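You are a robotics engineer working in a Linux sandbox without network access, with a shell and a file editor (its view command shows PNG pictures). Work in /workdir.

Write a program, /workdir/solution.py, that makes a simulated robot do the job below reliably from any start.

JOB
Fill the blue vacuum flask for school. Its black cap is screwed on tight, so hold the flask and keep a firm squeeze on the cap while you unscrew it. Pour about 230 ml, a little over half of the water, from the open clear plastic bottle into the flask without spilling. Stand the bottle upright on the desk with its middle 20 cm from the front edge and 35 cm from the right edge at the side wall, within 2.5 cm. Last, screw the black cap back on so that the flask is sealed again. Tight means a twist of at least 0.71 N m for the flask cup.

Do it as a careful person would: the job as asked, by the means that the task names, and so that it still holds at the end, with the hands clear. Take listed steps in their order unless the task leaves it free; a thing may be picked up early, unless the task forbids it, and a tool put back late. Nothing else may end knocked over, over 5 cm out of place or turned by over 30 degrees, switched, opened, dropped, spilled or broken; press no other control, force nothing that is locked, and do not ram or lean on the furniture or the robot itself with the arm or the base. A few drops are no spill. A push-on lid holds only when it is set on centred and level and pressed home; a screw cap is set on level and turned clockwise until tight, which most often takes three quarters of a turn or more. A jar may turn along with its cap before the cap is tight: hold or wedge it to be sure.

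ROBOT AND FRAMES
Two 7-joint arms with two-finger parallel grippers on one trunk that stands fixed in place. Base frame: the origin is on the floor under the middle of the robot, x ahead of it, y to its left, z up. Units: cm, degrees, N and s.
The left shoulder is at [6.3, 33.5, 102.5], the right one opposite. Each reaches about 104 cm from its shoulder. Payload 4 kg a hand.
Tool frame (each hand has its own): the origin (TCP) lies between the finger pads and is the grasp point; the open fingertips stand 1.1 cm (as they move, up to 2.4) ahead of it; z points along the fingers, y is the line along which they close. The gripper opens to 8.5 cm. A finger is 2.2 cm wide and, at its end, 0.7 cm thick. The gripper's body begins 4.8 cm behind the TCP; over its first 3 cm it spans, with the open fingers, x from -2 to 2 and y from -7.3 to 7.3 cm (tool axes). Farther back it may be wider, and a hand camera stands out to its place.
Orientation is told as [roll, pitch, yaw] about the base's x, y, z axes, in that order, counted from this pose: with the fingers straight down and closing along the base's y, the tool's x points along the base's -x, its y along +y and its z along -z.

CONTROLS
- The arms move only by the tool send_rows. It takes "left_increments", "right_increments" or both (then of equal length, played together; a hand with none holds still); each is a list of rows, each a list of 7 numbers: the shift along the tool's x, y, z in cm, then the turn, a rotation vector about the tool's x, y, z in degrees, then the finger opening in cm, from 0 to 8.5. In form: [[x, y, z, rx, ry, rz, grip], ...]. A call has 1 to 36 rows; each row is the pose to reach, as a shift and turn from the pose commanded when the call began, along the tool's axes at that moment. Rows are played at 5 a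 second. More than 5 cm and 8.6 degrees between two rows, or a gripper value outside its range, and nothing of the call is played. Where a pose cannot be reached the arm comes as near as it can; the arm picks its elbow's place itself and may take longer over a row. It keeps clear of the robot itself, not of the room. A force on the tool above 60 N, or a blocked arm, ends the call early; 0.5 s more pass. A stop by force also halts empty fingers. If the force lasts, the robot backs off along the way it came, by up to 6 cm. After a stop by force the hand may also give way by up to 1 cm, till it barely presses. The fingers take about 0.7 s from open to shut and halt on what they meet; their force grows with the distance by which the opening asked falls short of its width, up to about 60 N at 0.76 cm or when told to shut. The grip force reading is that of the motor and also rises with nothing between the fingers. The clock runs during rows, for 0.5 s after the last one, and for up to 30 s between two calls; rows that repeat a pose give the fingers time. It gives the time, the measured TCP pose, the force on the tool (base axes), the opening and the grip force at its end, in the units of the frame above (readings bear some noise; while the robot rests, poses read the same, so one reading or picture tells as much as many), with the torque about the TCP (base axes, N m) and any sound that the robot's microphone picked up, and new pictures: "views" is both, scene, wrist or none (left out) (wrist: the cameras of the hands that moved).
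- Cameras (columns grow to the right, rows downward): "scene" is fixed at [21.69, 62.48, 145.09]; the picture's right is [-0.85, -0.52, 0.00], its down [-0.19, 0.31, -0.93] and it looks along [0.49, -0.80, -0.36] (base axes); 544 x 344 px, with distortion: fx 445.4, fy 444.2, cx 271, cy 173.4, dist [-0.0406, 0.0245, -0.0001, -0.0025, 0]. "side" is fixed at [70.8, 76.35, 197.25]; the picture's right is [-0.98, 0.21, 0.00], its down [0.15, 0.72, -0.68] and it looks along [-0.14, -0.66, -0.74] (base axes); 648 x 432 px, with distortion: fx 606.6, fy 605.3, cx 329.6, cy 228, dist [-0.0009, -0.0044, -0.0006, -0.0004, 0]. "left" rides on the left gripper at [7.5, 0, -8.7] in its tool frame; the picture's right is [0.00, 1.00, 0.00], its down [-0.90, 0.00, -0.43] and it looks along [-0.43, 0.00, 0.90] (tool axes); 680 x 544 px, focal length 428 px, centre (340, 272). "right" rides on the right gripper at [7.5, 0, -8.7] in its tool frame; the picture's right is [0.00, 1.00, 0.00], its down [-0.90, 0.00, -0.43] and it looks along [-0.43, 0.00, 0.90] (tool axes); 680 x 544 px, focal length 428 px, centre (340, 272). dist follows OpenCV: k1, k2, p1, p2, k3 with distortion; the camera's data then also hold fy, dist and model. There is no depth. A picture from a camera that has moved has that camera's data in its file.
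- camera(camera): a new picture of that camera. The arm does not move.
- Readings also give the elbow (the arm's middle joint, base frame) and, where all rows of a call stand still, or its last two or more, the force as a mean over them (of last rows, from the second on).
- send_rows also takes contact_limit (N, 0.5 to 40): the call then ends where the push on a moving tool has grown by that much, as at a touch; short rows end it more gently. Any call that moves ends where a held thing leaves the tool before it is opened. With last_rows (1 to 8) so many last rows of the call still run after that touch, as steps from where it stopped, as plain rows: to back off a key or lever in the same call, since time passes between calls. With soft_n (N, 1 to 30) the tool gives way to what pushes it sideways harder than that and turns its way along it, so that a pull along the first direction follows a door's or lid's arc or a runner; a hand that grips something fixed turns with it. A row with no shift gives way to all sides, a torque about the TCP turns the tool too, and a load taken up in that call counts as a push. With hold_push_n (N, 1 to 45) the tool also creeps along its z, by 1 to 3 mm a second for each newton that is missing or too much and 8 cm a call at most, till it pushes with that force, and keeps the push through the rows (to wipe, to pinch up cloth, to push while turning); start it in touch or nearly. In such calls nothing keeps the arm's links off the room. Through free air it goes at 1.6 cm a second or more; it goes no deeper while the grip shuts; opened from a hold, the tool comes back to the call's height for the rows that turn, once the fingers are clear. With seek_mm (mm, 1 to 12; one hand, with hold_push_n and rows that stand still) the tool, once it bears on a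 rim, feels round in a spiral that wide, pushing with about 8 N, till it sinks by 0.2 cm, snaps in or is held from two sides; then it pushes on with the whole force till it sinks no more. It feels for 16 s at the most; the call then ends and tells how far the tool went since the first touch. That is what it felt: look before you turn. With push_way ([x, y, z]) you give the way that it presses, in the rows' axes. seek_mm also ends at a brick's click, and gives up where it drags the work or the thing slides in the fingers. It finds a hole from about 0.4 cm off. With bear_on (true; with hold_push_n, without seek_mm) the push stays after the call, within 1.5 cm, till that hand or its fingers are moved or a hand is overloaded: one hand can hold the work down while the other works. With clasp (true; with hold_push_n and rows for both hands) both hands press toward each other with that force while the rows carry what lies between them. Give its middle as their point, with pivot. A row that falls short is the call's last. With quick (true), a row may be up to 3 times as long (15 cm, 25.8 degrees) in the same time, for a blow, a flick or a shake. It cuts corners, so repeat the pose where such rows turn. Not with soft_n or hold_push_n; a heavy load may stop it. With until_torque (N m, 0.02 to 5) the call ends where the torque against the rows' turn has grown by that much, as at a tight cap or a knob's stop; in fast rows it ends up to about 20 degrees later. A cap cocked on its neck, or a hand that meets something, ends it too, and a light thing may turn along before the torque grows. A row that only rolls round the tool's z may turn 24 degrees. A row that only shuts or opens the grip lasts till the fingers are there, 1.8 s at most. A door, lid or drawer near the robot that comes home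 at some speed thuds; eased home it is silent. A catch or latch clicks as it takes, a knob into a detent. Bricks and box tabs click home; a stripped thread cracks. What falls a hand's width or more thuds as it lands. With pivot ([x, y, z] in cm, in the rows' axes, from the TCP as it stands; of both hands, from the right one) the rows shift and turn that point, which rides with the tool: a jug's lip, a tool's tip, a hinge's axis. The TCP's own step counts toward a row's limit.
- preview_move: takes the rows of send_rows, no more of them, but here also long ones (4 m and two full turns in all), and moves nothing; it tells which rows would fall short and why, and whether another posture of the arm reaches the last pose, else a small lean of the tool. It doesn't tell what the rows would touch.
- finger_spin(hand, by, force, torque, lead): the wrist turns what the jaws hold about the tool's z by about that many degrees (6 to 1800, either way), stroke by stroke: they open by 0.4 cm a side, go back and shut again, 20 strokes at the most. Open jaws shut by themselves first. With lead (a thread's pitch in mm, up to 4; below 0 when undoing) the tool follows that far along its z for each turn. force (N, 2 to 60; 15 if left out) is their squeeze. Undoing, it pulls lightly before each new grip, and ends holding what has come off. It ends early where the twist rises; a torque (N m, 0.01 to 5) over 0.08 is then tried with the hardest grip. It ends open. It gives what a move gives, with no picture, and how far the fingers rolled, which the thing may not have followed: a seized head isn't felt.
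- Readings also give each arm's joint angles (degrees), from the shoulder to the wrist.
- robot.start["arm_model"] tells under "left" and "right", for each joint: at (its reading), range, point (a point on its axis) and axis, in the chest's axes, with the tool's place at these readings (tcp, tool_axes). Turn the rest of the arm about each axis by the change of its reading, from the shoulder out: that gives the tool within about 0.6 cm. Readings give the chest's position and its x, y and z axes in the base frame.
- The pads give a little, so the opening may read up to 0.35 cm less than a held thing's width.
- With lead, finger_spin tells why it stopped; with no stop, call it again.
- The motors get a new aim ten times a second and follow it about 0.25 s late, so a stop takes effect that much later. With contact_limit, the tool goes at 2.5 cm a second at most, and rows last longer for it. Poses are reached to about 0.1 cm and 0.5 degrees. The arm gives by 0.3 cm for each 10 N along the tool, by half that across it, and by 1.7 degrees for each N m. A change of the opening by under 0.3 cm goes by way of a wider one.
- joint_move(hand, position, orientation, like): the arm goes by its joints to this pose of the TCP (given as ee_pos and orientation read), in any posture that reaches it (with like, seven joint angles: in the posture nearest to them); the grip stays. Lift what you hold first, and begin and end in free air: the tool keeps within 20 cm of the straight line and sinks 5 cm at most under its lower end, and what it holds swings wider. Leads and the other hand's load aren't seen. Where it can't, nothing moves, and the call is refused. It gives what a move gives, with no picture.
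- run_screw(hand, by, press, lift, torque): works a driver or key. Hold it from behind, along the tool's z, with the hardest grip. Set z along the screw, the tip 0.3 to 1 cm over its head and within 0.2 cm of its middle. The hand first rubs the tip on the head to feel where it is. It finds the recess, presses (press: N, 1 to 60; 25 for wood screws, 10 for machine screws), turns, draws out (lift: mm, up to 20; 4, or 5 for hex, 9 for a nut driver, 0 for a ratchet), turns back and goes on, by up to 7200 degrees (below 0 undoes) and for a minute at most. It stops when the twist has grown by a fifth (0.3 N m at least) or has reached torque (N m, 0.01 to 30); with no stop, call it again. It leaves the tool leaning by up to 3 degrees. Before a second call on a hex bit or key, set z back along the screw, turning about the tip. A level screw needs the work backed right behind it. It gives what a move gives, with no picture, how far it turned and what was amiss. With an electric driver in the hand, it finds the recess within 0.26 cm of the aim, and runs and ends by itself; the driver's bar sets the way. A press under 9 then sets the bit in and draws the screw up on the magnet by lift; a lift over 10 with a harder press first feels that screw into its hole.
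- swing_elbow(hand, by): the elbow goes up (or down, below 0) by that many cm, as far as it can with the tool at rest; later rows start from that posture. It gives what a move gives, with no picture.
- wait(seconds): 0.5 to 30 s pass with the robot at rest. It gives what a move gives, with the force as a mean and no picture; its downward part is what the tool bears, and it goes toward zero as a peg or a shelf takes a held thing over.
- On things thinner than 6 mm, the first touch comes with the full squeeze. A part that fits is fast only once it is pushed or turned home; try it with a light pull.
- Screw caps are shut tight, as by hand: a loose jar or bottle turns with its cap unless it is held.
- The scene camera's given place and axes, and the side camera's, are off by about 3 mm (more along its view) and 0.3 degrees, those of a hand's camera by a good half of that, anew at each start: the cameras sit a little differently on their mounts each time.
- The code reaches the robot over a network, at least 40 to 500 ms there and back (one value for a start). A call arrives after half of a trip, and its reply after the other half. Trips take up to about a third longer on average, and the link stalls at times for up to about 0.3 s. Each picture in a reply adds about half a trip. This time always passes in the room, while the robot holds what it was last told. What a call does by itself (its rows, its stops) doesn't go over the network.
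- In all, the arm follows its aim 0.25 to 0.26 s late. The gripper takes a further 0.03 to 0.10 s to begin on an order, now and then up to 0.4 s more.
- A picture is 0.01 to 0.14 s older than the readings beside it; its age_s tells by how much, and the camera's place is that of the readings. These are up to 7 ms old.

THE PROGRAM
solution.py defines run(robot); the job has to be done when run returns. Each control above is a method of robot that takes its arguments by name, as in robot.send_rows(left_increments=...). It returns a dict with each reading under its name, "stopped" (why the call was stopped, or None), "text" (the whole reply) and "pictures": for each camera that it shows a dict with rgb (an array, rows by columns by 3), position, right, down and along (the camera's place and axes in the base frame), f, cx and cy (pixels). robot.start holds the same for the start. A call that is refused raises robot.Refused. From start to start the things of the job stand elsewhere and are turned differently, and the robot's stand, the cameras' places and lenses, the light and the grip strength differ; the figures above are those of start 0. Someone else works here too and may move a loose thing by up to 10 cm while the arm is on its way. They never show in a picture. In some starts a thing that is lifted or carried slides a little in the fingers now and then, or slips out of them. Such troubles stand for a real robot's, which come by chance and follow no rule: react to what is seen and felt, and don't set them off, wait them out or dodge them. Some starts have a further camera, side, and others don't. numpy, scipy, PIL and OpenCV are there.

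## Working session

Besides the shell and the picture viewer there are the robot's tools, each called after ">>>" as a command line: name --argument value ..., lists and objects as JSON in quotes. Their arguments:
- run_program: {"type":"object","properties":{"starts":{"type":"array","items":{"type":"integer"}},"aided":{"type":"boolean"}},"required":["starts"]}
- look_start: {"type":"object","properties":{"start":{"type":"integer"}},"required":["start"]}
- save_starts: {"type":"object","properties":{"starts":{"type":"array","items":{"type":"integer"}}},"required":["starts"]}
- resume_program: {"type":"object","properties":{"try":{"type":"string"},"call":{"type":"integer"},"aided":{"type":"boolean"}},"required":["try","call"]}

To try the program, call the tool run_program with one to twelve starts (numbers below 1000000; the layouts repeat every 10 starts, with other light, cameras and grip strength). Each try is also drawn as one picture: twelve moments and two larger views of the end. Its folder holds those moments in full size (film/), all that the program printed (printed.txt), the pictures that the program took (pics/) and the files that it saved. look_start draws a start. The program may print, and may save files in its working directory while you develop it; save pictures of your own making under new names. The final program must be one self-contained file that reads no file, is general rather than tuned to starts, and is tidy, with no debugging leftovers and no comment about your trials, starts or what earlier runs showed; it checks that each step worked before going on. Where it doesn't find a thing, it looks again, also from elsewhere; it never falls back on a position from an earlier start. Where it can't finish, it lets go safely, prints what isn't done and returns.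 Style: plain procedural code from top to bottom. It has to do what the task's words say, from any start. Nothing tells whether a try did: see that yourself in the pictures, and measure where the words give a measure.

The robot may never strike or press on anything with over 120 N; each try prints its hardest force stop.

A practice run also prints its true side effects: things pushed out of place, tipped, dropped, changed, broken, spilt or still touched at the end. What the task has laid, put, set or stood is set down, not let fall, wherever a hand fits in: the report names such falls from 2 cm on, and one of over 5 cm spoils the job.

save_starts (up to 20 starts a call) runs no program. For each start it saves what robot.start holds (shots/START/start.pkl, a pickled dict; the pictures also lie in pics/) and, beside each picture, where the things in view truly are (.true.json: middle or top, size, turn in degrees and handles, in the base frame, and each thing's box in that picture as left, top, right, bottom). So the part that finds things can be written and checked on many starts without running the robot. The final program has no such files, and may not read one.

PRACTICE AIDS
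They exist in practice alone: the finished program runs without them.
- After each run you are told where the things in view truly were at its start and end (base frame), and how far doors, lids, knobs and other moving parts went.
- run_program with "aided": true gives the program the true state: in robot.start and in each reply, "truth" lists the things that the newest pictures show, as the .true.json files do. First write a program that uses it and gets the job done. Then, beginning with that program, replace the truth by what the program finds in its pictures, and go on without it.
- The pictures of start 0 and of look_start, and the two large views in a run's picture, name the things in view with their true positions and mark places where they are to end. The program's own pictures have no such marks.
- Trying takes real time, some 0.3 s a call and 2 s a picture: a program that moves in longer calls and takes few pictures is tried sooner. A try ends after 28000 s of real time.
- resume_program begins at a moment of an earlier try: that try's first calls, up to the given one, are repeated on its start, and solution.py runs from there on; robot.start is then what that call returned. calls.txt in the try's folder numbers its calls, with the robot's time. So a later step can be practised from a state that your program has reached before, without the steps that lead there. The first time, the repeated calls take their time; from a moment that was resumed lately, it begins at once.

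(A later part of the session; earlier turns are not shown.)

```bash
cd /workdir && cat src/a_head.py src/b_kin.py src/c_plan.py
```

```text
"""Fills the vacuum flask from the water bottle, stands the bottle at its place and seals the flask.

Lengths are in cm, angles in degrees, forces in N, all in the robot's base frame.
A pose is [x, y, z, yaw, pitch, tilt, roll]: the fingers head towards yaw and dip by pitch with the
camera uppermost; tilt leans the hand about its level heading and roll turns it about the fingers.
"""
import cv2
import numpy as np
from scipy.ndimage import map_coordinates
from scipy.spatial.transform import Rotation

# The job
POUR_ML = 230.0
GOAL_FROM_FRONT, GOAL_FROM_RIGHT = 20.0, 35.0
POUR_SHORTFALL = 18.0
GOAL_TOLERANCE = 1.5
SEAL_TORQUE, LEAST_SEAL_TORQUE, LEAST_SEAL_TURN = 0.95, 0.8, 200
MOST_ROUNDS, MOST_VAIN_SEARCHES = 16, 4

# The things; heights count from the desk top, outlines are (height, radius) pairs
DESK_Z = 78.0
DESK_FREE_DEPTH, DESK_WIDTH, CLUTTER_HEIGHT, SEAM_WIDTH = 31.0, 135.0, 15.0, 0.6
FLASK_RADIUS, FLASK_RIM = 3.8, 25.3
CAP_RADIUS, CAP_HEIGHT, CAP_SEAT = 3.65, 6.6, 19.9
BOTTLE_RADIUS, BOTTLE_HEIGHT, LIP_RADIUS = 3.2, 21.3, 1.2
BULK = {'flask': [(3.9, 26.6)], 'bottle': [(3.3, 15.5), (1.9, 21.4)], 'cap': [(4.5, 7.4)],
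        'mug': [(7.5, 9.6)], 'mug without handle': [(4.3, 9.6)], 'lid': [(1.8, 1.5)]}

CAP_OUTLINE = [(0.0, 3.57), (5.72, 3.44), (6.28, 3.24), (6.5, 2.72), (6.6, 2.0)]
RING_HEIGHT, RING_RADIUS = 19.9, 1.55
UPRIGHT, ON_ITS_SIDE, UPSIDE_DOWN = 0, 90, 180
# What a thing's edges look like: outline, colour, and whether it has more (1), less (-1) or either (0) of it
EDGES = {'flask': [([(1.2, 3.8), (19.2, 3.8)], 'blue', 1)],
         'neck': [([(25.15, 2.73)], 'blue', 1), ([(25.3, 2.5)], 'blue', -1)],
         'bottle': [([(RING_HEIGHT - 0.17, 1.53), (RING_HEIGHT + 0.17, 1.53)], 'yellow', 1)],
         'cap': [(CAP_OUTLINE, 'dark', 0)],
         'mug': [([(0.5, 3.8), (9.3, 4.1)], 'cream', 1)]}
CLEAR_STEP = {'blue': 0.07, 'yellow': 0.08, 'dark': 0.14, 'cream': 0.025}
FINGER_AREA = np.array([[0, 544], [0, 415], [50, 405], [135, 322], [205, 322], [205, 410], [150, 544]])

GRIP_WIDTH = {'flask': 7.4, 'cap': 6.95, 'bottle': 6.05}
THREAD_PITCH = 0.3
ML_PER_NEWTON = 101.9
# The bottle, tilted by this much, keeps this weight, and loses so much more with each further degree
BRIM_TILT, BRIM_WEIGHT, WEIGHT_PER_DEGREE = 79.0, 4.12, 0.21
READY_TILT, MOST_TILT, RUN_ON_ML = 62.0, 100.0, 14.0

# The grasps
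OPEN, SHUT = 8.5, 0.0
SQUEEZES = {'flask': [SHUT], 'cap': [SHUT], 'bottle': [5.7, 5.35]}  # the thin bottle bears only half of the full force
FIRM_GRIP = 17.0
CAP_GRIP_HEIGHT, BOTTLE_GRIP_HEIGHT = 4.0, 12.0
STANDOFF = 10.0
TRAVEL_Z = DESK_Z + 40.0
CAP_CARRY_Z = DESK_Z + FLASK_RIM + CAP_GRIP_HEIGHT + 2.5

# The robot
SIDE = {'left': 1, 'right': -1}
OTHER = {'left': 'right', 'right': 'left'}
WALL_HAND = 'right'
SHOULDER = np.array([6.0, 33.0, 102.5])
UPPER_ARM, FOREARM, WRIST_TO_TCP = 42.1, 31.45, 30.95
MAST_XY, MAST_RADIUS = np.array([-6.0, 0.0]), 5.0
HAND_BALLS = np.array(
    [[0, s * y, z, r] for s in (-1, 1) for y, z, r in [(4.7, 0.1, 1.2), (4.9, -1.8, 1.3), (5.1, -4.2, 2.2), (4.9, -7.2, 2.4)]]
    + [[5.6, s * 2.4, -14.3, 2.6] for s in (-1, 1)]
    + [[8.0, 0, -9.6, 2.4], [5.0, 0, -9.6, 2.2], [-3.6, 0, -10.0, 2.4], [0, 0, -8.5, 3.8], [0, 0, -12.5, 4.1],
       [0, 0, -17.0, 4.6], [0, 0, -22.0, 4.6], [0, 0, -26.5, 4.7], [0, 0, -31.0, 5.4]])
UP = np.array([0.0, 0.0, 1.0])
LEVEL_TOOL = np.array([[0.0, 0.0, 1.0], [0.0, -1.0, 0.0], [1.0, 0.0, 0.0]])
DOWNWARD_TOOL = np.diag([-1.0, 1.0, -1.0])


class Setback(Exception):
    """A step did not work; the scene has to be looked at anew."""


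class Stuck(Exception):
    """The job cannot be finished."""


# ---------------------------------------------------------------- poses and arms

def norm(v):
    return np.linalg.norm(v, axis=-1)


def unit(v):
    return v / np.maximum(norm(v), 1e-9)[..., None]


def heading(yaw):
    return np.stack([np.cos(np.radians(yaw)), np.sin(np.radians(yaw))], -1)


def at_height(xy, height=0.0):
    xy = np.asarray(xy, float)
    return np.concatenate([xy, np.full((*xy.shape[:-1], 1), DESK_Z + height)], -1)


def spin(axis, angle):
    """Rotation matrices about one axis."""
    k = np.cross(np.eye(3), axis)
    a = np.radians(angle)[..., None, None]
    return np.eye(3) + np.sin(a) * k + (1 - np.cos(a)) * (k @ k)


def pose_at(xy, z, yaw, pitch, tilt=0.0, roll=0.0):
    xy = np.asarray(xy, float)
    return np.stack(np.broadcast_arrays(xy[..., 0], xy[..., 1], z, yaw, pitch, tilt, roll), -1)


def changed(pose, **values):
    pose = pose.copy()
    for name, value in values.items():
        pose[..., ('x', 'y', 'z', 'yaw', 'pitch', 'tilt', 'roll').index(name)] = value
    return pose


def shifted(pose, shift):
    pose = pose.copy()
    pose[..., :np.shape(shift)[-1]] += shift
    return pose


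def load_axes(pose):
    """Axes of a thing that was gripped upright: ahead, left and along its own axis."""
    return spin(UP, pose[..., 3]) @ spin([1, 0, 0], pose[..., 5])


def tool_axes(pose):
    return load_axes(pose) @ spin([0, 1, 0], pose[..., 4]) @ LEVEL_TOOL @ spin(UP, pose[..., 6])


def backed(pose, distance=STANDOFF):
    return shifted(pose, -distance * tool_axes(pose)[..., 2])


def between(start, end, cm, deg):
    """Poses from start (left out) to end, in steps of at most cm and deg."""
    way = end - start
    steps = max(1, int(np.ceil(max(np.max(norm(way[..., :3])) / cm, np.max(np.abs(way[..., 3:]).sum(-1)) / deg))))
    return [start + way * k / steps for k in range(1, steps + 1)]


def cap_frame(place, yaw, lean):
    """Middle and axes of the cap on the desk, with its top leant towards yaw."""
    return at_height(place, CAP_RADIUS if lean == ON_ITS_SIDE else CAP_HEIGHT / 2), spin(UP, yaw) @ spin([0, 1, 0], lean)


def read_arms(start):
    """The arm models in the base frame."""
    chest, axes = np.array(start['chest position']), np.array(start['chest axes'])
    return {hand: {'at': np.array(m['at']), 'range': np.array(m['range']),
                   'point': chest + np.array(m['point']) @ axes, 'axis': unit(np.array(m['axis']) @ axes),
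                   'tcp': chest + np.array(m['tcp']) @ axes, 'tool': (np.array(m['tool_axes']) @ axes).T}
            for hand, m in start['arm_model'].items() if hand in SIDE}


def chain(arm, joints):
    """TCP, tool axes, joint points and joint axes for rows of joint angles."""
    turn, shift = np.tile(np.eye(3), (len(joints), 1, 1)), np.zeros((len(joints), 3))
    points, axes = [], []
    for i in range(7):
        points.append(turn @ arm['point'][i] + shift)
        axes.append(turn @ arm['axis'][i])
        turn = turn @ spin(arm['axis'][i], joints[:, i] - arm['at'][i])
        shift = points[-1] - turn @ arm['point'][i]
    return turn @ arm['tcp'] + shift, turn @ arm['tool'], np.stack(points, 1), np.stack(axes, 1)


def follow(arm, joints, pose):
    """Joint angles after the least joint motion to a nearby pose, and how far short they fall."""
    wanted = tool_axes(pose)
    for _ in range(2):
        tcp, tool, points, axes = chain(arm, joints)
        jacobian = np.concatenate([np.cross(axes, tcp[:, None] - points) / 100, axes], -1)
        error = np.concatenate([(pose[:, :3] - tcp) / 100, np.cross(tool, wanted, axis=1).sum(-1) / 2], -1)
        damped = jacobian.transpose(0, 2, 1) @ jacobian + 1e-4 * np.eye(6)
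        joints = joints + np.degrees((jacobian @ np.linalg.solve(damped, error[..., None]))[..., 0])
    return joints, 100 * norm(error[:, :3]) + 30 * norm(error[:, 3:])


def postures(hand, pose, swivel, flip):
    """Joint angles for poses, with the elbow swung aside from its highest place and the wrist flipped or not."""
    mirror = np.array([1.0, SIDE[hand], 1.0])
    tool = tool_axes(pose) * mirror * mirror[:, None]
    to_wrist = pose[:, :3] * mirror - WRIST_TO_TCP * tool[:, :, 2] - SHOULDER
    span = np.clip(norm(to_wrist), UPPER_ARM - FOREARM + 1, UPPER_ARM + FOREARM - 0.1)[:, None]
    along = unit(to_wrist)
    above = unit(UP - along * along[:, 2:])
    outward = above * heading(swivel)[:, :1] + np.cross(above, along) * heading(swivel)[:, 1:]
    reach = (UPPER_ARM ** 2 - FOREARM ** 2 + span ** 2) / (2 * span)
    elbow = reach * along + np.sqrt(UPPER_ARM ** 2 - reach ** 2) * outward
    upper, fore = unit(elbow), unit(span * along - elbow)
    hinge = unit(np.cross(upper, fore))

    def ball_joint(matrix, flipped):
        bend = np.degrees(np.arccos(np.clip(matrix[:, 2, 2], -1, 1)))
        sign = np.where((matrix[:, 0, 2] < 0) != flipped, -1.0, 1.0)
        return (np.degrees(np.arctan2(sign * matrix[:, 1, 2], sign * matrix[:, 0, 2])), sign * bend,
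                np.degrees(np.arctan2(sign * matrix[:, 2, 1], -sign * matrix[:, 2, 0])))

    q1, q2, q3 = ball_joint(np.stack([np.cross(hinge, upper), hinge, upper], -1), False)
    q5, q6, q7 = ball_joint(np.stack([np.cross(hinge, fore), hinge, fore], 1) @ tool * [-1, -1, 1], flip)
    return np.stack([-q1, q2, q3, np.degrees(np.arccos((upper * fore).sum(-1))), q5, q6, q7], -1)


def arm_balls(arm, joints):
    """Balls (x, y, z, radius) that cover the hand and the arm."""
    tcp, tool, points, _ = chain(arm, joints)
    shoulder, elbow, wrist = points[:, 1:2], points[:, 3:4], points[:, 5:6]
    share = np.array([0.0, 0.2, 0.4, 0.6, 0.8])[:, None]
    centres = np.concatenate([tcp[:, None] + HAND_BALLS[:, :3] @ tool.transpose(0, 2, 1),
                              elbow + (wrist - elbow) * share, shoulder + (elbow - shoulder) * share,
                              shoulder - 12 * UP], 1)
    radii = np.concatenate([HAND_BALLS[:, 3], [7.0, 5.5, 5.0, 5.0, 5.0], [6.5, 5.5, 5.5, 5.5, 5.5], [5.5]])
    return np.concatenate([centres, np.broadcast_to(radii[:, None], (len(joints), len(radii), 1))], -1)


def load_balls(load, pose):
    """Balls that cover the thing in the hand."""
    sizes = np.array([(-0.7, 4.5)] if load == 'cap' else [(-9.5, 3.6), (-6, 3.5), (-2.5, 3.5), (1, 3.4), (4.5, 2.5), (8, 1.9)])
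    axis = load_axes(pose)[:, None, :, 2]
    return np.concatenate([pose[:, None, :3] + axis * sizes[:, :1], np.ones((len(pose), 1, 1)) * sizes[:, 1:]], -1)


# ---------------------------------------------------------------- planning
# A bundle is a dict of arrays with one row for each way of doing a step that is still in the running.

def on_desk(job, xy):
    """Distances from the desk's front edge and from its right edge."""
    return (np.asarray(xy)[..., :2] - job['corner']) @ job['desk_axes'].T


def from_desk(job, depth, across):
    return job['corner'] + np.stack(np.broadcast_arrays(depth, across), -1) @ job['desk_axes']


def gap_to_prism(sideways, above):
    return np.hypot(np.maximum(sideways, 0), np.maximum(above, 0)) + np.minimum(np.maximum(sideways, above), 0)


def gap_between(balls, others):
    a, b = balls[..., :3], others[..., :3]
    square = (a * a).sum(-1)[..., None] + (b * b).sum(-1)[..., None, :] - 2 * a @ np.swapaxes(b, -1, -2)
    return (np.sqrt(np.maximum(square, 0)) - balls[..., 3:] - others[..., None, :, 3]).min((-1, -2))


def gap_to_room(job, balls, skip=()):
    """How far each set of balls stays from the desk, the wall, the mast and the things."""
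    xy, height = balls[..., :2], balls[..., 2] - DESK_Z
    depth, across = np.moveaxis(on_desk(job, xy), -1, 0)
    gaps = [across - 3.0, norm(xy - MAST_XY) - MAST_RADIUS, gap_to_prism(job['free_depth'] - depth, height - CLUTTER_HEIGHT)]
    if 'desk' not in skip:
        gaps.append(height + 1.5)
    for name, place in job['things'].items():
        if name not in skip:
            distance = norm(xy - place)
            gaps += [gap_to_prism(distance - radius, height - top) for radius, top in BULK[name]]
    return (np.min(gaps, 0) - balls[..., 3]).min(-1)


def joint_room(arm, joints):
    """The joints' distance from their limits, on the scale of a gap in cm."""
    low = np.maximum(arm['range'][:, 0], [-180, -180, -180, 14, -180, -180, -180])
    return np.minimum(joints - low, arm['range'][:, 1] - joints).min(-1) / 3


def rows_of(bundle, index):
    return {name: values[index] for name, values in bundle.items()}


def redraw(job, bundle, count, **ranges):
    """Multiplies the more promising ways and gives each new values drawn from the ranges."""
    size = len(bundle['cost'])
    if size:
        weight = 1 / (3 + bundle['cost'] - bundle['cost'].min())
        bundle = rows_of(bundle, job['dice'].choice(size, count, p=weight / weight.sum()))
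    return {**bundle, **{name: job['dice'].uniform(low, high, count if size else 0) for name, (low, high) in ranges.items()}}


def fresh_bundle(job, hand, count):
    """Ways for one hand while the other stays where it is."""
    other = arm_balls(job['arms'][OTHER[hand]], joints_now(job, OTHER[hand]))
    return {'cost': np.zeros(count), 'other': np.repeat(other, count, 0)}


def enter(job, hand, bundle, pose):
    """Starts each way at its pose in some posture, if the arm gets there freely from where it is."""
    arm, count = job['arms'][hand], len(pose)
    joints = postures(hand, pose, job['dice'].uniform(-50, 50, count), job['dice'].random(count) < 0.3)
    joints, short = follow(arm, joints, pose)
    bundle = rows_of({**bundle, 'pose': pose, 'joints': joints, 'posture': joints}, (short < 1) & (joint_room(arm, joints) > 2))
    return check_swing(job, hand, bundle)


def check_swing(job, hand, bundle):
    """Keeps the ways whose last posture and the arm's present one are freely joined by a swing of the joints."""
    arm, now, joints = job['arms'][hand], joints_now(job, hand), bundle['joints']
    start, end, room = chain(arm, now)[0], bundle['pose'][:, :3], 9.0
    for share in np.linspace(0.1, 1, 10):
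        posture = now + (joints - now) * share
        balls, tcp = arm_balls(arm, posture), chain(arm, posture)[0]
        room = np.minimum(room, np.min([gap_to_room(job, balls), gap_between(balls, bundle['other']),
                                        19 - norm(tcp - start - (end - start) * share),
                                        tcp[:, 2] - np.minimum(start[:, 2], end[:, 2]) + 5], 0))
    cost = bundle['cost'] + np.maximum(5 - room, 0) ** 2 + np.abs(joints - now).max(-1) / 60
    return rows_of({**bundle, 'cost': cost}, room > 1.5)


def extend(job, hand, bundle, poses, skip=(), load=None, load_skip=()):
    """Carries each way on through the poses; drops those that come too near anything and prices the rest."""
    if not len(bundle['cost']):
        return bundle
    arm, joints, at = job['arms'][hand], bundle['joints'], bundle['pose']
    room, rush = np.full(len(joints), 9.0), np.zeros(len(joints))
    for key in poses:
        for pose in between(at, key, 5.0, 14.0):
            moved, short = follow(arm, joints, pose)
            rush = np.maximum(rush, np.abs(moved - joints).max(-1))
            joints = moved
            balls = arm_balls(arm, joints)
            gaps = [room, gap_to_room(job, balls, (*skip, load)), gap_between(balls, bundle['other']) - 0.5,
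                    joint_room(arm, joints), np.where(short < 2.5, 9, 0)]
            if load:
                balls = load_balls(load, pose)
                gaps += [gap_to_room(job, balls, (*load_skip, load, 'desk')), gap_between(balls, bundle['other'])]
            room = np.min(gaps, 0)
        at = key
    cost = bundle['cost'] + np.maximum(5 - room, 0) ** 2 + np.maximum(rush - 20, 0) / 2
    return rows_of({**bundle, 'pose': at, 'joints': joints, 'cost': cost}, (room > job['least_gap']) & (rush < 45))


def best_way(bundles):
    """The cheapest way over both hands, as one row with its hand; None if there is none."""
    ways = [{**rows_of(b, np.argmin(b['cost'])), 'hand': hand} for hand, b in bundles.items() if len(b['cost'])]
    return min(ways, key=lambda way: way['cost'], default=None)


def side_grasp(xy, z, yaw, pitch, look_pitch):
    """Entry, standoff and grasp for taking an upright thing from the side."""
    grasp = pose_at(xy, z, yaw, pitch)
    return changed(backed(grasp), z=TRAVEL_Z, pitch=look_pitch), backed(grasp), grasp


def hold_poses(flask, way):
    return side_grasp(flask, DESK_Z + way['hold_height'], way['hold_yaw'], way['hold_pitch'], way['hold_look'])


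def cap_poses(flask, way):
    """Entry, standoff and grasp for the cap on the flask, at the anticlockwise end of a stroke."""
    grasp = pose_at(flask, DESK_Z + CAP_SEAT + CAP_GRIP_HEIGHT, way['cap_yaw'], way['cap_pitch'])
    return changed(backed(grasp), z=TRAVEL_Z), backed(grasp), grasp


def spot_pose(spot, way):
    return pose_at(spot, DESK_Z + CAP_GRIP_HEIGHT, way['spot_yaw'], way['cap_pitch'])


def plan_hold(job, holder, count):
    flask = job['things']['flask']
    ways = redraw(job, fresh_bundle(job, holder, 1), count, hold_yaw=(-100, 100), hold_pitch=(4, 24),
                  hold_height=(8, 12), hold_look=(18, 40))
    ways = enter(job, holder, ways, hold_poses(flask, ways)[0])
    ways = extend(job, holder, ways, hold_poses(flask, ways)[1:2])
    ways = extend(job, holder, ways, hold_poses(flask, ways)[2:], skip=['flask'])
    if len(ways['cost']):
        ways['hold_posture'], ways['other'] = ways['posture'], arm_balls(job['arms'][holder], ways['joints'])
    return ways


def plan_cap(job, hand, count):
    """Ways for one hand to turn the cap and move it between flask and desk while the other holds the flask."""
    flask = job['things']['flask']
    ways = redraw(job, plan_hold(job, OTHER[hand], count), 2 * count, cap_yaw=(-70, 130), cap_pitch=(36, 80), stroke=(45, 100))
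    if not len(ways['cost']):
        return ways
    ways['cost'] = ways['cost'] + 400 / ways['stroke']
    ways = enter(job, hand, ways, cap_poses(flask, ways)[0])
    _, near, grasp = cap_poses(flask, ways)
    swung = changed(grasp, yaw=ways['cap_yaw'] - ways['stroke'])
    ways = extend(job, hand, ways, [near, grasp, swung, grasp, changed(grasp, z=CAP_CARRY_Z)], skip=['flask'])
    ways = redraw(job, ways, 4 * count, spot_yaw=(-100, 100))
    if 'cap' in job['things']:
        ways['spot'] = np.tile(job['things']['cap'], (len(ways['cost']), 1))
    else:
        ways = with_free_spots(job, ways)
    ways['cost'] = ways['cost'] + np.abs(ways['spot_yaw'] - ways['cap_yaw']) / 40
    ways = rows_of(ways, np.argsort(ways['cost'])[:count])
    down = spot_pose(ways['spot'], ways)
    ways = extend(job, hand, ways, [changed(down, z=CAP_CARRY_Z), down], load='cap', load_skip=['flask'])
    near = backed(spot_pose(ways['spot'], ways))
    return check_swing(job, hand, extend(job, hand, ways, [near, changed(near, z=TRAVEL_Z)], skip=['cap']))


def with_free_spots(job, ways):
    """Gives each way a place for the cap near the flask, and keeps those that have room there."""
    flask, count = job['things']['flask'], len(ways['cost'])
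    depth = job['dice'].uniform(8, DESK_FREE_DEPTH - 7, count)
    across = on_desk(job, flask)[1] + job['dice'].uniform(-45, 45, count)
    spots = from_desk(job, depth, across)
    distance = norm(spots - flask)
    balls = np.concatenate([at_height(spots, 4.0), np.full((count, 1), 5.0)], -1)[:, None]
    room = np.min([depth - 6, across - 20, DESK_WIDTH - across - 10, distance - 10, norm(spots - job['goal']) - 12,
                   norm(spots - job['things']['bottle']) - 10, gap_to_room(job, balls, ['desk', 'cap']),
                   gap_between(balls, ways['other']) - 3], 0)
    cost = ways['cost'] + np.maximum(6 - room, 0) + distance / 6 + np.maximum(distance - 24, 0) / 2
    return rows_of({**ways, 'spot': spots, 'cost': cost}, room > 2)


def across_cap(place, yaw, pitch, tilt, back, rise):
    """Entry, standoff and grasp for a cap on the desk, however it lies."""
    grasp = backed(pose_at(place, DESK_Z + CAP_RADIUS, yaw, pitch, tilt), 0.7)
    return shifted(backed(grasp), np.stack([-back, 0 * back, rise], -1)), backed(grasp), grasp


def pick_poses(place, way):
    return across_cap(place, way['pick_yaw'], way['pick_pitch'], way['pick_tilt'], way['pick_back'], way['pick_rise'])


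def put_poses(way):
    return across_cap(way['spot'], way['pick_yaw'] + way['twist'], way['pick_pitch'] + way['tip'], way['put_tilt'],
                      way['put_back'], way['put_rise'])


def plan_righting(job, hand, count):
    """Ways for one hand to bring the cap to a free place, turned as far towards upright as one grasp allows."""
    place, (yaw, lean) = job['things']['cap'], job['cap_lie']
    lying, cramped = lean == ON_ITS_SIDE, job['least_gap'] < 1
    roomy = {**job, 'free_depth': max(job['free_depth'], on_desk(job, place)[0] + (10 if cramped else 5))}
    if cramped:
        roomy['things'] = {name.replace('mug', 'mug without handle'): xy for name, xy in job['things'].items()}
    ways = redraw(job, fresh_bundle(job, hand, 1), 3 * count, pick_yaw=(-180, 180), pick_pitch=(15, 165),
                  pick_tilt=(-25 * lying, 25 * lying), pick_back=(0, 20), pick_rise=(3, 30))
    ways['endwise'] = (job['dice'].random(3 * count) < 0.3) & lying & cramped
    if lying:
        ways['pick_yaw'] = yaw + 180 * (ways['pick_yaw'] > 0) + 90 * ways['endwise']
        ways['pick_tilt'] = ways['pick_tilt'] * ~ways['endwise']
    ways = enter(job, hand, ways, pick_poses(place, ways)[0])
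    ways = extend(roomy, hand, ways, pick_poses(place, ways)[1:2])
    ways = extend(roomy, hand, ways, pick_poses(place, ways)[2:], skip=['cap'])
    ways = with_free_spots(job, redraw(job, ways, 20 * count, twist=(-200, 200), tip=(-1.5, 1.5), put_tilt=(-25, 25),
                                       put_back=(0, 20), put_rise=(3, 30), lift=(-3, 26), bow=(-12, 12)))
    ways['tip'] = 90 * np.round(ways['tip']) * ~ways['endwise']
    ways['put_tilt'] = ways['put_tilt'] * ((ways['tip'] == 0) == lying) * ~ways['endwise']
    top, put = cap_frame(place, yaw, lean)[1][:, 2], put_poses(ways)[2]
    new_top = (tool_axes(put) @ (top @ tool_axes(ways['pose']))[..., None])[..., 0]
    near_edge = np.maximum(14 - on_desk(job, carry_poses(ways['pose'], put, ways['lift'], ways['bow'])[1])[:, 0], 0)
    ways['cost'] = (ways['cost'] + 100 * (1 - new_top[:, 2]) + 30 * new_top[:, 0] + near_edge + ways['lift'] + 3
                    + 60 * ways['endwise'] + carry_cost(ways['pose'], put, ways['lift'], ways['bow']))
    ways = rows_of(ways, (new_top[:, 2] > top[2] - 0.5) & (np.abs(put[:, 4] - 90) < 78))
    ways = extend(roomy, hand, ways, carry_poses(ways['pose'], put_poses(ways)[2], ways['lift'], ways['bow'])[:1], skip=['cap'])
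    ways = extend(roomy, hand, ways, carry_poses(ways['pose'], put_poses(ways)[2], ways['lift'], ways['bow'])[1:], load='cap')
    return check_swing(job, hand, extend(job, hand, ways, put_poses(ways)[1::-1], skip=['cap']))


def bottle_poses(bottle, way):
    return side_grasp(bottle, DESK_Z + BOTTLE_GRIP_HEIGHT, way['bottle_yaw'], way['bottle_pitch'], way['bottle_look'])


def goal_poses(goal, way):
    return side_grasp(goal, DESK_Z + BOTTLE_GRIP_HEIGHT, way['goal_yaw'], way['bottle_pitch'], way['bottle_look'])


def pour_pose(flask, way, tilt, mouth=(BOTTLE_HEIGHT - BOTTLE_GRIP_HEIGHT) * UP):
    """The pose that tilts the bottle with its lip over the flask; mouth is given from the TCP in the load's axes."""
    side = np.sign(way['pour_side'])
    aside = np.interp(tilt, [0, 25, 50, 65], [13.5, 7.5, 2.5, 0.8])
    height = np.interp(tilt, [0, 50, 65, 78], [4.5, 4.5, 3.0, 2.0])
    lip = flask - heading(way['pour_yaw'] + 90 * side) * aside
    pose = pose_at(lip, DESK_Z + FLASK_RIM + height, way['pour_yaw'], way['bottle_pitch'], -side * tilt)
    lip_from_tcp = np.array(mouth) + np.multiply.outer(side, [0, LIP_RADIUS, 0])
    return shifted(pose, -(load_axes(pose) @ lip_from_tcp[..., None])[..., 0])


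def carry_poses(start, end, lift, bow):
    """Up, across in a bow and down again."""
    z = np.maximum(np.maximum(start[..., 2], end[..., 2]), DESK_Z + BOTTLE_GRIP_HEIGHT + lift)
    way = (end - start)[..., :2]
    middle = shifted((start + end) / 2, unit(way)[..., ::-1] * [-1, 1] * np.asarray(bow)[..., None])
    return [changed(start, z=z), changed(middle, z=z), changed(end, z=z), end]


def carry_cost(start, end, lift, bow):
    return (norm((end - start)[..., :2]) + np.abs(bow) + np.abs(end - start)[..., 3] / 2) / 15 + lift / 4


def plan_bottle(job, hand, count, pouring):
    """Ways for one hand to take the bottle, pour if that is still to do, and stand it at the goal."""
    flask, bottle, goal = job['things']['flask'], job['things']['bottle'], job['goal']
    ways = redraw(job, fresh_bundle(job, hand, 1), count, bottle_yaw=(-100, 100), bottle_pitch=(0, 14), bottle_look=(18, 40))
    ways = enter(job, hand, ways, bottle_poses(bottle, ways)[0])
    ways = extend(job, hand, ways, bottle_poses(bottle, ways)[1:2])
    ways = extend(job, hand, ways, bottle_poses(bottle, ways)[2:], skip=['bottle'])
    if pouring:
        ways = redraw(job, ways, 2 * count, pour_yaw=(-70, 70), pour_side=(-1, 1), lift_in=(5, 32), bow_in=(-16, 16))
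        ways['pour_yaw'] = ways['pour_yaw'] + ways['bottle_yaw']
        ways['cost'] = ways['cost'] + carry_cost(ways['pose'], pour_pose(flask, ways, 0), ways['lift_in'], ways['bow_in'])
        ways = extend(job, hand, ways, carry_poses(ways['pose'], pour_pose(flask, ways, 0), ways['lift_in'], ways['bow_in']), load='bottle')
        ways = extend(job, hand, ways, [pour_pose(flask, ways, tilt) for tilt in (25, 50, 75, 100, 75, 50, 25, 0)],
                      skip=['flask'], load='bottle', load_skip=['flask'])
    ways = redraw(job, ways, 2 * count, goal_yaw=(-70, 70), lift_out=(5, 32), bow_out=(-16, 16))
    ways['goal_yaw'] = ways['goal_yaw'] + ways['pose'][:, 3]
    stand = goal_poses(goal, ways)[2]
    ways['cost'] = ways['cost'] + carry_cost(ways['pose'], stand, ways['lift_out'], ways['bow_out'])
    ways = extend(job, hand, ways, carry_poses(ways['pose'], stand, ways['lift_out'], ways['bow_out']), load='bottle')
    return check_swing(job, hand, extend(job, hand, ways, goal_poses(goal, ways)[1::-1], skip=['bottle']))


def plan(job, what, planner, *details):
    """The best way by either hand, searching more widely and accepting narrower gaps only when needed."""
    found = []
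    for count, gap, good_enough in ((400, 1.2, 22), (900, 1.0, 55), (2000, 0.3, np.inf), (5000, 0.3, np.inf)):
        job['least_gap'] = gap
        way = best_way({hand: planner(job, hand, count, *details) for hand in SIDE})
        found += [way] if way else []
        if found and min(way['cost'] for way in found) < good_enough:
            way = min(found, key=lambda way: way['cost'])
            job['worker'] = way['hand']
            return way
    raise Stuck(f'there is no free way to {what}')
```

```bash
cd /workdir && cat src/e_see.py src/d_move.py
```

```text
# ---------------------------------------------------------------- seeing

def view_of(picture):
    """A hand camera's picture as colour maps, blank where the fingers are."""
    red, green, blue = np.moveaxis(cv2.GaussianBlur(picture['rgb'].astype(np.float32), (0, 0), 0.7), -1, 0)
    fingers = cv2.fillConvexPoly(np.zeros(red.shape, np.uint8), FINGER_AREA, 1)
    blank = np.where(fingers | fingers[:, ::-1], np.nan, 0).astype(np.float32)
    return {'at': np.array(picture['position']), 'axes': np.array([picture['right'], picture['down'], picture['along']]),
            'f': picture['f'], 'centre': np.array([picture['cx'], picture['cy']]) - 0.5,
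            'blue': (blue - red) / (blue + red + 20) + blank,
            'yellow': (np.minimum(red, 1.3 * green) - blue) / (red + blue + 20) + blank,
            'cream': (green - blue) / (green + blue + 20) + blank,
            'dark': -np.log(np.maximum(np.maximum(red, green), blue) + 12) + blank}


def project(view, points):
    local = (points - view['at']) @ view['axes'].T
    return view['centre'] + view['f'] * local[..., :2] / np.maximum(local[..., 2:], 0.5)


def sample(image, pixels):
    return map_coordinates(image, [pixels[..., 1], pixels[..., 0]], order=1, cval=np.nan)


def mean_seen(values, axis, least=0.5):
    """The mean of what is in view, or NaN where less than that share is."""
    seen = np.isfinite(values)
    return np.where(seen.mean(axis) >= least, np.nansum(values, axis) / np.maximum(seen.sum(axis), 1), np.nan)


def circle(height, radius, count=24):
    return np.column_stack([radius * heading(np.arange(count) * 360 / count), np.full(count, height)])


def line_scores(views, starts, ends, across, widths):
    """For each view, the median brightness change across lines on the desk top, between offsets on either side."""
    points = at_height(starts[:, None] + (ends - starts)[:, None] * np.linspace(0, 1, 60)[:, None])
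    step = np.pad(across, ((0, 0), (0, 1)))[:, None]
    scores = []
    for view in views:
        change = sum(weight * sample(view['dark'], project(view, points + offset * step)) for offset, weight in widths)
        change = np.sort(change, -1)
        seen = np.isfinite(change).sum(-1)
        scores.append(np.where(seen >= 12, change[np.arange(len(change)), seen // 2], np.nan))
    return np.array(scores)


def find_desk(views):
    """The desk's front right corner and its axes, or None."""
    depth, angle = (grid.ravel() for grid in np.meshgrid(np.arange(36, 72, 0.2), np.arange(-10, 10.1, 0.25)))
    inward, along = heading(angle), heading(angle + 90)
    middle = inward * depth[:, None]
    steps = line_scores(views, middle - 45 * along, middle + 65 * along, inward,
                        [(-0.25, 0.5), (-0.7, 0.5), (0.25, -0.5), (0.7, -0.5)])
    front = np.argmax(np.nansum(np.clip(steps, -0.4, 0.4), 0))
    inward, along, middle = inward[front], along[front], middle[front]
    corners = middle + np.arange(-80, -36, 0.1)[:, None] * along
    seams = line_scores(views, corners + inward, corners + 30 * inward, np.tile(along, (len(corners), 1)),
                        [(0.0, 1.0), (0.9, -0.5), (-0.9, -0.5)])
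    seam = np.nansum(np.abs(seams), 0)
    if np.nansum(steps[:, front]) < 0.3 or seam.max() < 5 * np.median(seam[seam > 0]):
        return None
    return corners[np.argmax(seam)] - SEAM_WIDTH * along, np.array([inward, along])


def likeness(name, view, places):
    """How much each place on the desk looks like the thing, from about 0 to 1."""
    def look(image, offsets):
        return sample(image, project(view, at_height(places)[:, None] + offsets))

    def contrast(image, inside, outside):
        return mean_seen(look(image, inside), -1) - mean_seen(look(image, outside), -1, 0.3)

    def beyond_usual(colour, span):
        return np.clip((view[colour] - np.nanmedian(view[colour])) / span, -0.3, 1)

    def blue_stripe(radius, heights):
        facing = at_height(radius * unit(view['at'][:2] - places), -DESK_Z)[:, None]
        stripe = facing + np.concatenate([circle(height, 0.9, 3) for height in heights])
        return mean_seen(look(np.clip((view['blue'] - 0.18) / 0.1, 0, 1), stripe), -1)

    if name == 'flask':
        return blue_stripe(3.0, (1.5, 5, 9, 13, 17)) - 0.3 * np.nan_to_num(blue_stripe(4.8, (0,)))
    if name == 'neck':
        return blue_stripe(2.5, (21.5, 22.5, 23.5))
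    if name == 'mug':
        return contrast(beyond_usual('cream', 0.05), np.concatenate([circle(9.0, 3.3, 12), circle(3.0, 3.0, 12)]), circle(5.0, 8.5))
    if name == 'cap':
        inside = np.concatenate([circle(3.3, 2.6, 8), circle(3.3, 1.2, 4)])
        dark = np.clip(beyond_usual('dark', 0.6), 0, 1)
        return mean_seen(look(dark, inside), -1) - 1.3 * mean_seen(look(dark, circle(3.0, 7.0)), -1, 0.3)
    yellow = beyond_usual('yellow', 0.22)
    if name == 'lid':
        return contrast(yellow, circle(1.0, 0.8, 8), circle(1.0, 2.8, 8))
    ring = look(np.maximum(yellow, cv2.dilate(np.nan_to_num(yellow), np.ones((5, 5)))), circle(RING_HEIGHT, 1.45, 12))
    around = look(np.maximum(yellow, 0), np.concatenate([circle(RING_HEIGHT, 2.8, 12), circle(RING_HEIGHT, 0.3, 6)]))
    return mean_seen(ring, -1) - 1.5 * mean_seen(around, -1)


def search_desk(job, name, views):
    """Where on the desk the views agree best on a thing, or None. For the cap, only what is newly dark counts."""
    step = 0.5 if name in ('bottle', 'lid') else 1.0
    depths = np.arange(1, DESK_FREE_DEPTH + (14 if name == 'cap' else 3), step)
    places = from_desk(job, *np.meshgrid(depths, np.arange(2, DESK_WIDTH, step))).reshape(-1, 2)
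    votes = np.array([likeness(name, view, places) for view in views])
    if name == 'cap':
        earlier = [min(job['first_views'], key=lambda first: norm(first['at'] - view['at'])) for view in views]
        votes -= np.array([likeness(name, view, places) for view in earlier])
        votes[:, norm(places - job['things']['flask']) < 6] = 0
    mean = np.nansum(votes, 0) / np.maximum(np.isfinite(votes).sum(0), 2)
    score = (mean + np.sort(np.nan_to_num(votes), 0)[-2]) / 2
    return places[np.argmax(score)] if score.max() > (0.5 if name == 'cap' else 0.33) else None


def silhouette(view, outline, foot, axes, count=150):
    """Points along the edge of a round, convex thing as the view shows it, and the edge's outward normals."""
    points = foot + np.concatenate([circle(height, radius, 72) for height, radius in outline]) @ axes.T
    pixels = project(view, points)
    hull = cv2.convexHull(pixels.astype(np.float32), returnPoints=False)[:, 0]
    hull = np.append(hull, hull[0])
    sides = np.diff(pixels[hull], axis=0)
    lengths = np.concatenate([[0], np.cumsum(norm(sides))])
    stations = (np.arange(count) + 0.5) * lengths[-1] / count
    edge = np.column_stack([np.interp(stations, lengths, points[hull, k]) for k in range(3)])
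    return edge, unit(sides[np.searchsorted(lengths, stations) - 1])[:, ::-1] * [1, -1]


def edge_misses(view, name, foot, axes, reach):
    """For points on a thing's expected edge: how a shift of the thing moves them across the edge, how far off the
    edge seen within reach is (both in cm at the thing), and how clear it is (0 to 1)."""
    slopes, misses, clearness = [], [], []
    for outline, colour, sign in EDGES[name]:
        points, normals = silhouette(view, outline, foot, axes)
        pixels = project(view, points)
        keep = np.isfinite(sample(view[colour], pixels))
        if name == 'flask':
            cover = project(view, silhouette(view, CAP_OUTLINE, foot + (CAP_SEAT - 0.6) * UP, axes)[0]).astype(np.float32)
            keep &= [cv2.pointPolygonTest(cover, tuple(pixel), True) < -3 for pixel in pixels]
        points, normals, pixels = points[keep], normals[keep], pixels[keep]
        scale = view['f'] / np.maximum((points - view['at']) @ view['axes'][2], 1)
        offsets = np.maximum(reach * scale, 3)[:, None] * np.linspace(-1, 1, 61)
        line = pixels[:, None] + offsets[..., None] * normals[:, None]
        steps = sum(sample(view[colour], line - d * normals[:, None]) - sample(view[colour], line + d * normals[:, None])
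                    for d in (0.8, 1.8)) / 2
        steps = np.nan_to_num(steps * sign if sign else np.abs(steps))
        best = np.argmax(steps * (1 - 0.5 * np.linspace(-1, 1, 61) ** 2), -1)[:, None]
        moved = np.stack([project(view, points + 0.01 * e) - pixels for e in np.eye(3)], -1) / 0.01
        slopes.append((normals[..., None] * moved).sum(1) / scale[:, None])
        misses.append(np.take_along_axis(offsets, best, 1)[:, 0] / scale)
        clearness.append(np.clip(np.take_along_axis(steps, best, 1)[:, 0] / CLEAR_STEP[colour] - 0.5, 0, 1))
    return np.concatenate(slopes), np.concatenate(misses), np.concatenate(clearness)


def fit_edges(name, views, foot, axes=np.eye(3), reach=2.0, free=2, slack=0.004):
    """Shifts a thing (on the level, or in all 3 ways) till its outline lies on the edges in the views.
    Gives its foot and, for each view, the share of its outline that was found there."""
    foot = np.array(foot, float)
    for width in reach * np.array([1, 1, 0.6, 0.35, 0.2, 0.15]):
        slopes, misses, clearness = (np.concatenate(part) for part in zip(*(edge_misses(view, name, foot, axes, width) for view in views)))
        slopes, shift = slopes[:, :free], np.zeros(free)
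        for spread in (1, 0.5, 0.25, 0.15, 0.15):
            weight = clearness / (1 + ((misses - slopes @ shift) / max(spread * width, 0.04)) ** 2) ** 2
            shift = np.linalg.solve((slopes.T * weight) @ slopes + 0.05 * np.eye(free), (slopes.T * weight) @ misses)
        foot[:free] += shift
    shares = []
    for view in views:
        _, misses, clearness = edge_misses(view, name, foot, axes, 0.5)
        close = np.abs(misses) < 0.1 + slack * norm(foot - view['at'])
        shares.append(np.mean(clearness * close) if len(misses) > 20 else np.nan)
    return foot, np.array(shares)


def fit_thing(job, name, views, place, **options):
    """The place on the desk where a thing's outline fits the views, and the share of it that each view shows there."""
    if name != 'cap':
        foot, shares = fit_edges(name, views, at_height(place), **options)
        return foot[:2], shares
    middle, axes = cap_frame(place, *job['cap_lie'])
    foot, shares = fit_edges(name, views, middle - axes[:, 2] * CAP_HEIGHT / 2, axes, **options)
    return (foot + axes[:, 2] * CAP_HEIGHT / 2)[:2], shares


def lie_of_cap(views, place):
    """The yaw and lean with which the cap's outline fits the single views best."""
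    def match(lie):
        return np.nansum([fit_thing({'cap_lie': lie}, 'cap', [view], place, slack=0)[1] for view in views])

    rough, _ = max(((yaw, ON_ITS_SIDE) for yaw in range(0, 180, 12)), key=match)
    lying = [(rough + end + turn, ON_ITS_SIDE) for end in (0, 180) for turn in range(-12, 13, 3)]
    return max([(0, UPRIGHT), (0, UPSIDE_DOWN), *lying], key=match)


def find_ring(view, expected, radius=RING_RADIUS):
    """The middle of the bottle's ring from its place and width in a close view; None if it is not near the expected point."""
    yellow = np.nan_to_num(view['yellow'] - np.nanmedian(view['yellow'])) > 0.22
    _, labels, boxes, _ = cv2.connectedComponentsWithStats(yellow.astype(np.uint8))
    rings = []
    for label in 1 + np.flatnonzero(boxes[1:, cv2.CC_STAT_WIDTH] > 40):
        rows, columns = np.nonzero(labels == label)
        width = np.ptp(columns) + 1
        ends = np.array([[columns.min() - 0.5, rows[columns < columns.min() + 0.03 * width].mean()],
                         [columns.max() + 0.5, rows[columns > columns.max() - 0.03 * width].mean()]])
        rays = unit(np.column_stack([(ends - view['centre']) / view['f'], np.ones(2)]) @ view['axes'])
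        if 0.09 < len(rows) / width ** 2 < 0.3:
            rings.append(view['at'] + unit(rays.sum(0)) * 2 * radius / norm(rays[0] - rays[1]))
    return min((ring for ring in rings if norm(ring - expected) < 2.8), key=lambda ring: norm(ring - expected), default=None)


# ---------------------------------------------------------------- moving

def reading(job, hand, name):
    return np.array(job['reading'][f'{hand}_{name}'], float)


def joints_now(job, hand):
    return reading(job, hand, 'joint angles')[None]


def tool_now(job, hand):
    turn = Rotation.from_euler('xyz', reading(job, hand, 'orientation'), degrees=True)
    return reading(job, hand, 'ee_pos'), turn.as_matrix() @ DOWNWARD_TOOL


def angle_between(axes, others):
    return np.degrees(Rotation.from_matrix(axes.T @ others).magnitude())


def play(job, hand, poses, grips=None, **options):
    """Plays poses as rows, with one finger opening each if given; tells why it was stopped, or None."""
    grips = [job['grip'][hand]] * len(poses) if grips is None else grips
    for first in range(0, len(poses), 32):
        part, (place, axes) = poses[first:first + 32], job['aim'][hand]
        rows = np.array([[*(pose[:3] - place) @ axes, *Rotation.from_matrix(axes.T @ tool_axes(pose)).as_rotvec(degrees=True), opening]
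                         for pose, opening in zip(part, grips[first:])])
        lead_in = int(max(norm(rows[0, :3]) / 4.8, norm(rows[0, 3:6]) / 8.4)) + 1
        rows = [rows[0] * ([k / lead_in] * 6 + [1]) for k in range(1, lead_in)] + list(rows)
        try:
            job['reading'] = job['robot'].send_rows(**{f'{hand}_increments': [row.tolist() for row in rows]}, **options)
        except job['robot'].Refused as refusal:
            raise Setback(f'the {hand} arm cannot move so: {refusal}')
        job['pose'][hand], job['grip'][hand] = part[-1], rows[-1][-1]
        job['aim'][hand] = part[-1][:3], tool_axes(part[-1])
        if job['reading']['stopped']:
            take_stock(job, hand, part)
            return job['reading']['stopped']
    return None


def take_stock(job, hand, poses):
    """After a stop, the robot counts on from where its hands are."""
    job['aim'] = {side: tool_now(job, side) for side in SIDE}
    place, axes = job['aim'][hand]
    nearest = min(poses, key=lambda pose: norm(pose[:3] - place) + angle_between(tool_axes(pose), axes) / 2)
    job['pose'][hand] = np.concatenate([place, nearest[3:]])


def path(start, keys, cm, deg):
    return [pose for before, key in zip([start, *keys], keys) for pose in between(before, key, cm, deg)]


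def move(job, hand, keys, cm=3.5, deg=7.5, **options):
    """Goes through free air along the key poses and checks that the hand got there."""
    poses = path(job['pose'][hand], keys, cm, deg)
    stopped = play(job, hand, poses, **options)
    if stopped:
        raise Setback(f'the {hand} hand was stopped: {stopped}')
    place, axes = tool_now(job, hand)
    if norm(place - poses[-1][:3]) > 1.0 or angle_between(axes, tool_axes(poses[-1])) > 4:
        take_stock(job, hand, poses)
        raise Setback(f'the {hand} hand fell short of its aim')


def swing(job, hand, pose, posture):
    """Takes an empty hand to a pose and posture by its joints."""
    turn = Rotation.from_matrix(tool_axes(pose) @ DOWNWARD_TOOL).as_euler('xyz', degrees=True)
    try:
        job['reading'] = job['robot'].joint_move(hand=hand, position=pose[:3].tolist(), orientation=turn.tolist(), like=posture.tolist())
    except job['robot'].Refused as refusal:
        raise Setback(f'the {hand} arm cannot swing there: {refusal}')
    job['pose'][hand], job['aim'][hand] = pose, (pose[:3], tool_axes(pose))
    if job['reading']['stopped']:
        job['aim'] = {side: tool_now(job, side) for side in SIDE}
        job['pose'][hand] = pose_of(*job['aim'][hand])
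        raise Setback(f'the {hand} arm was stopped: {job["reading"]["stopped"]}')
    if np.abs(joints_now(job, hand) - posture).max() > 40:
        raise Setback(f'the {hand} arm took another posture than planned')


def pose_of(place, axes):
    yaw, tilt, pitch = Rotation.from_matrix(axes @ LEVEL_TOOL.T).as_euler('ZXY', degrees=True)
    return pose_at(place[:2], place[2], yaw, pitch, tilt)


def rest_pose(hand):
    return pose_at([40.0, 30.0 * SIDE[hand]], TRAVEL_Z + 7, -6.0 * SIDE[hand], 42.0)


def swing_elbow_high(job, hand, pose):
    swing(job, hand, pose, postures(hand, pose[None], np.zeros(1), False)[0])


def rest(job, hand):
    pose = rest_pose(hand)
    try:
        swing_elbow_high(job, hand, pose)
    except Setback:
        move(job, hand, [changed(job['pose'][hand], x=pose[0], y=pose[1], z=pose[2])])
        swing_elbow_high(job, hand, pose)


def set_fingers(job, hand, opening):
    play(job, hand, [job['pose'][hand]] * 2, [opening] * 2)


def holds(job, hand, name):
    return (job['grip'][hand] in SQUEEZES[name] and reading(job, hand, 'finger_force') > 10
            and abs(reading(job, hand, 'finger_gap') - GRIP_WIDTH[name]) < 0.8)


def grip(job, hand, name):
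    for opening in SQUEEZES[name]:
        set_fingers(job, hand, opening)
        if reading(job, hand, 'finger_force') > FIRM_GRIP:
            break
    if not holds(job, hand, name):
        raise Setback(f'the fingers did not close on the {name}')


def feel(job, hand, keys, cm):
    """Goes along the key poses, stays at the last, and gives the force on the hand there."""
    poses = path(job['pose'][hand], keys, cm, 5.0)
    stopped = play(job, hand, poses + poses[-1:] * 3)
    if stopped:
        raise Setback(f'the {hand} hand was stopped: {stopped}')
    return reading(job, hand, 'mean force')


def weigh(job, hand, seconds):
    job['reading'] = job['robot'].wait(seconds=seconds)
    return -reading(job, hand, 'mean force')[2]


def lower(job, hand, z):
    """Lowers the hand towards a height till it feels a touch; tells whether it did."""
    start = job['pose'][hand]
    return bool(play(job, hand, between(start, changed(start, z=z), 0.5, 5.0), contact_limit=4))


def carry(job, hand, keys):
    """Carries the thing in the hand along the key poses and notes the way back."""
    for key in keys:
        job['way_back'][hand].insert(0, job['pose'][hand])
        move(job, hand, [key], cm=2.5, deg=6)


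def set_down(job, hand, keys):
    """Carries the thing in the hand along the key poses, stands it on the desk at the last and lets go."""
    name, now, stand = job['load'][hand], job['pose'][hand], keys[-1]
    move(job, hand, [changed(now, z=max(now[2], keys[0][2])), *keys[:-1], shifted(stand, 3.5 * UP)], cm=2.5, deg=6)
    if not lower(job, hand, stand[2] - 2.0) or not holds(job, hand, name):
        raise Setback(f'the {name} did not come to stand on the desk')
    set_fingers(job, hand, OPEN)
    del job['load'][hand]
    near = backed(changed(stand, z=max(stand[2], job['pose'][hand][2])))
    job['exit'][hand] = [near, changed(near, z=TRAVEL_Z)]


def withdraw(job, hand):
    """Stands down what the hand still carries, lets go, backs out the way that is noted and brings the arm to rest."""
    if hand in job['load'] and holds(job, hand, job['load'][hand]):
        try:
            set_down(job, hand, job['way_back'][hand])
        except Setback:
            if holds(job, hand, job['load'][hand]):
                lower(job, hand, DESK_Z + CAP_GRIP_HEIGHT - 2.0)
    job['load'].pop(hand, None)
    if job['grip'][hand] != OPEN:
        set_fingers(job, hand, OPEN)
    now = job['pose'][hand]
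    keys = job['exit'].pop(hand, None) or [changed(now, z=max(now[2], TRAVEL_Z))]
    if norm(now[:3] - rest_pose(hand)[:3]) < 0.5:
        return
    try:
        move(job, hand, keys[:1], cm=2)
        move(job, hand, keys[1:] or keys)
    except Setback:
        if job['pose'][hand][2] < CAP_CARRY_Z:
            raise
    rest(job, hand)


def clear_hands(job):
    for hand in (job['worker'], OTHER[job['worker']]):
        withdraw(job, hand)


def look(job, hand):
    return view_of(job['robot'].camera(camera=hand)['pictures'][hand])
```

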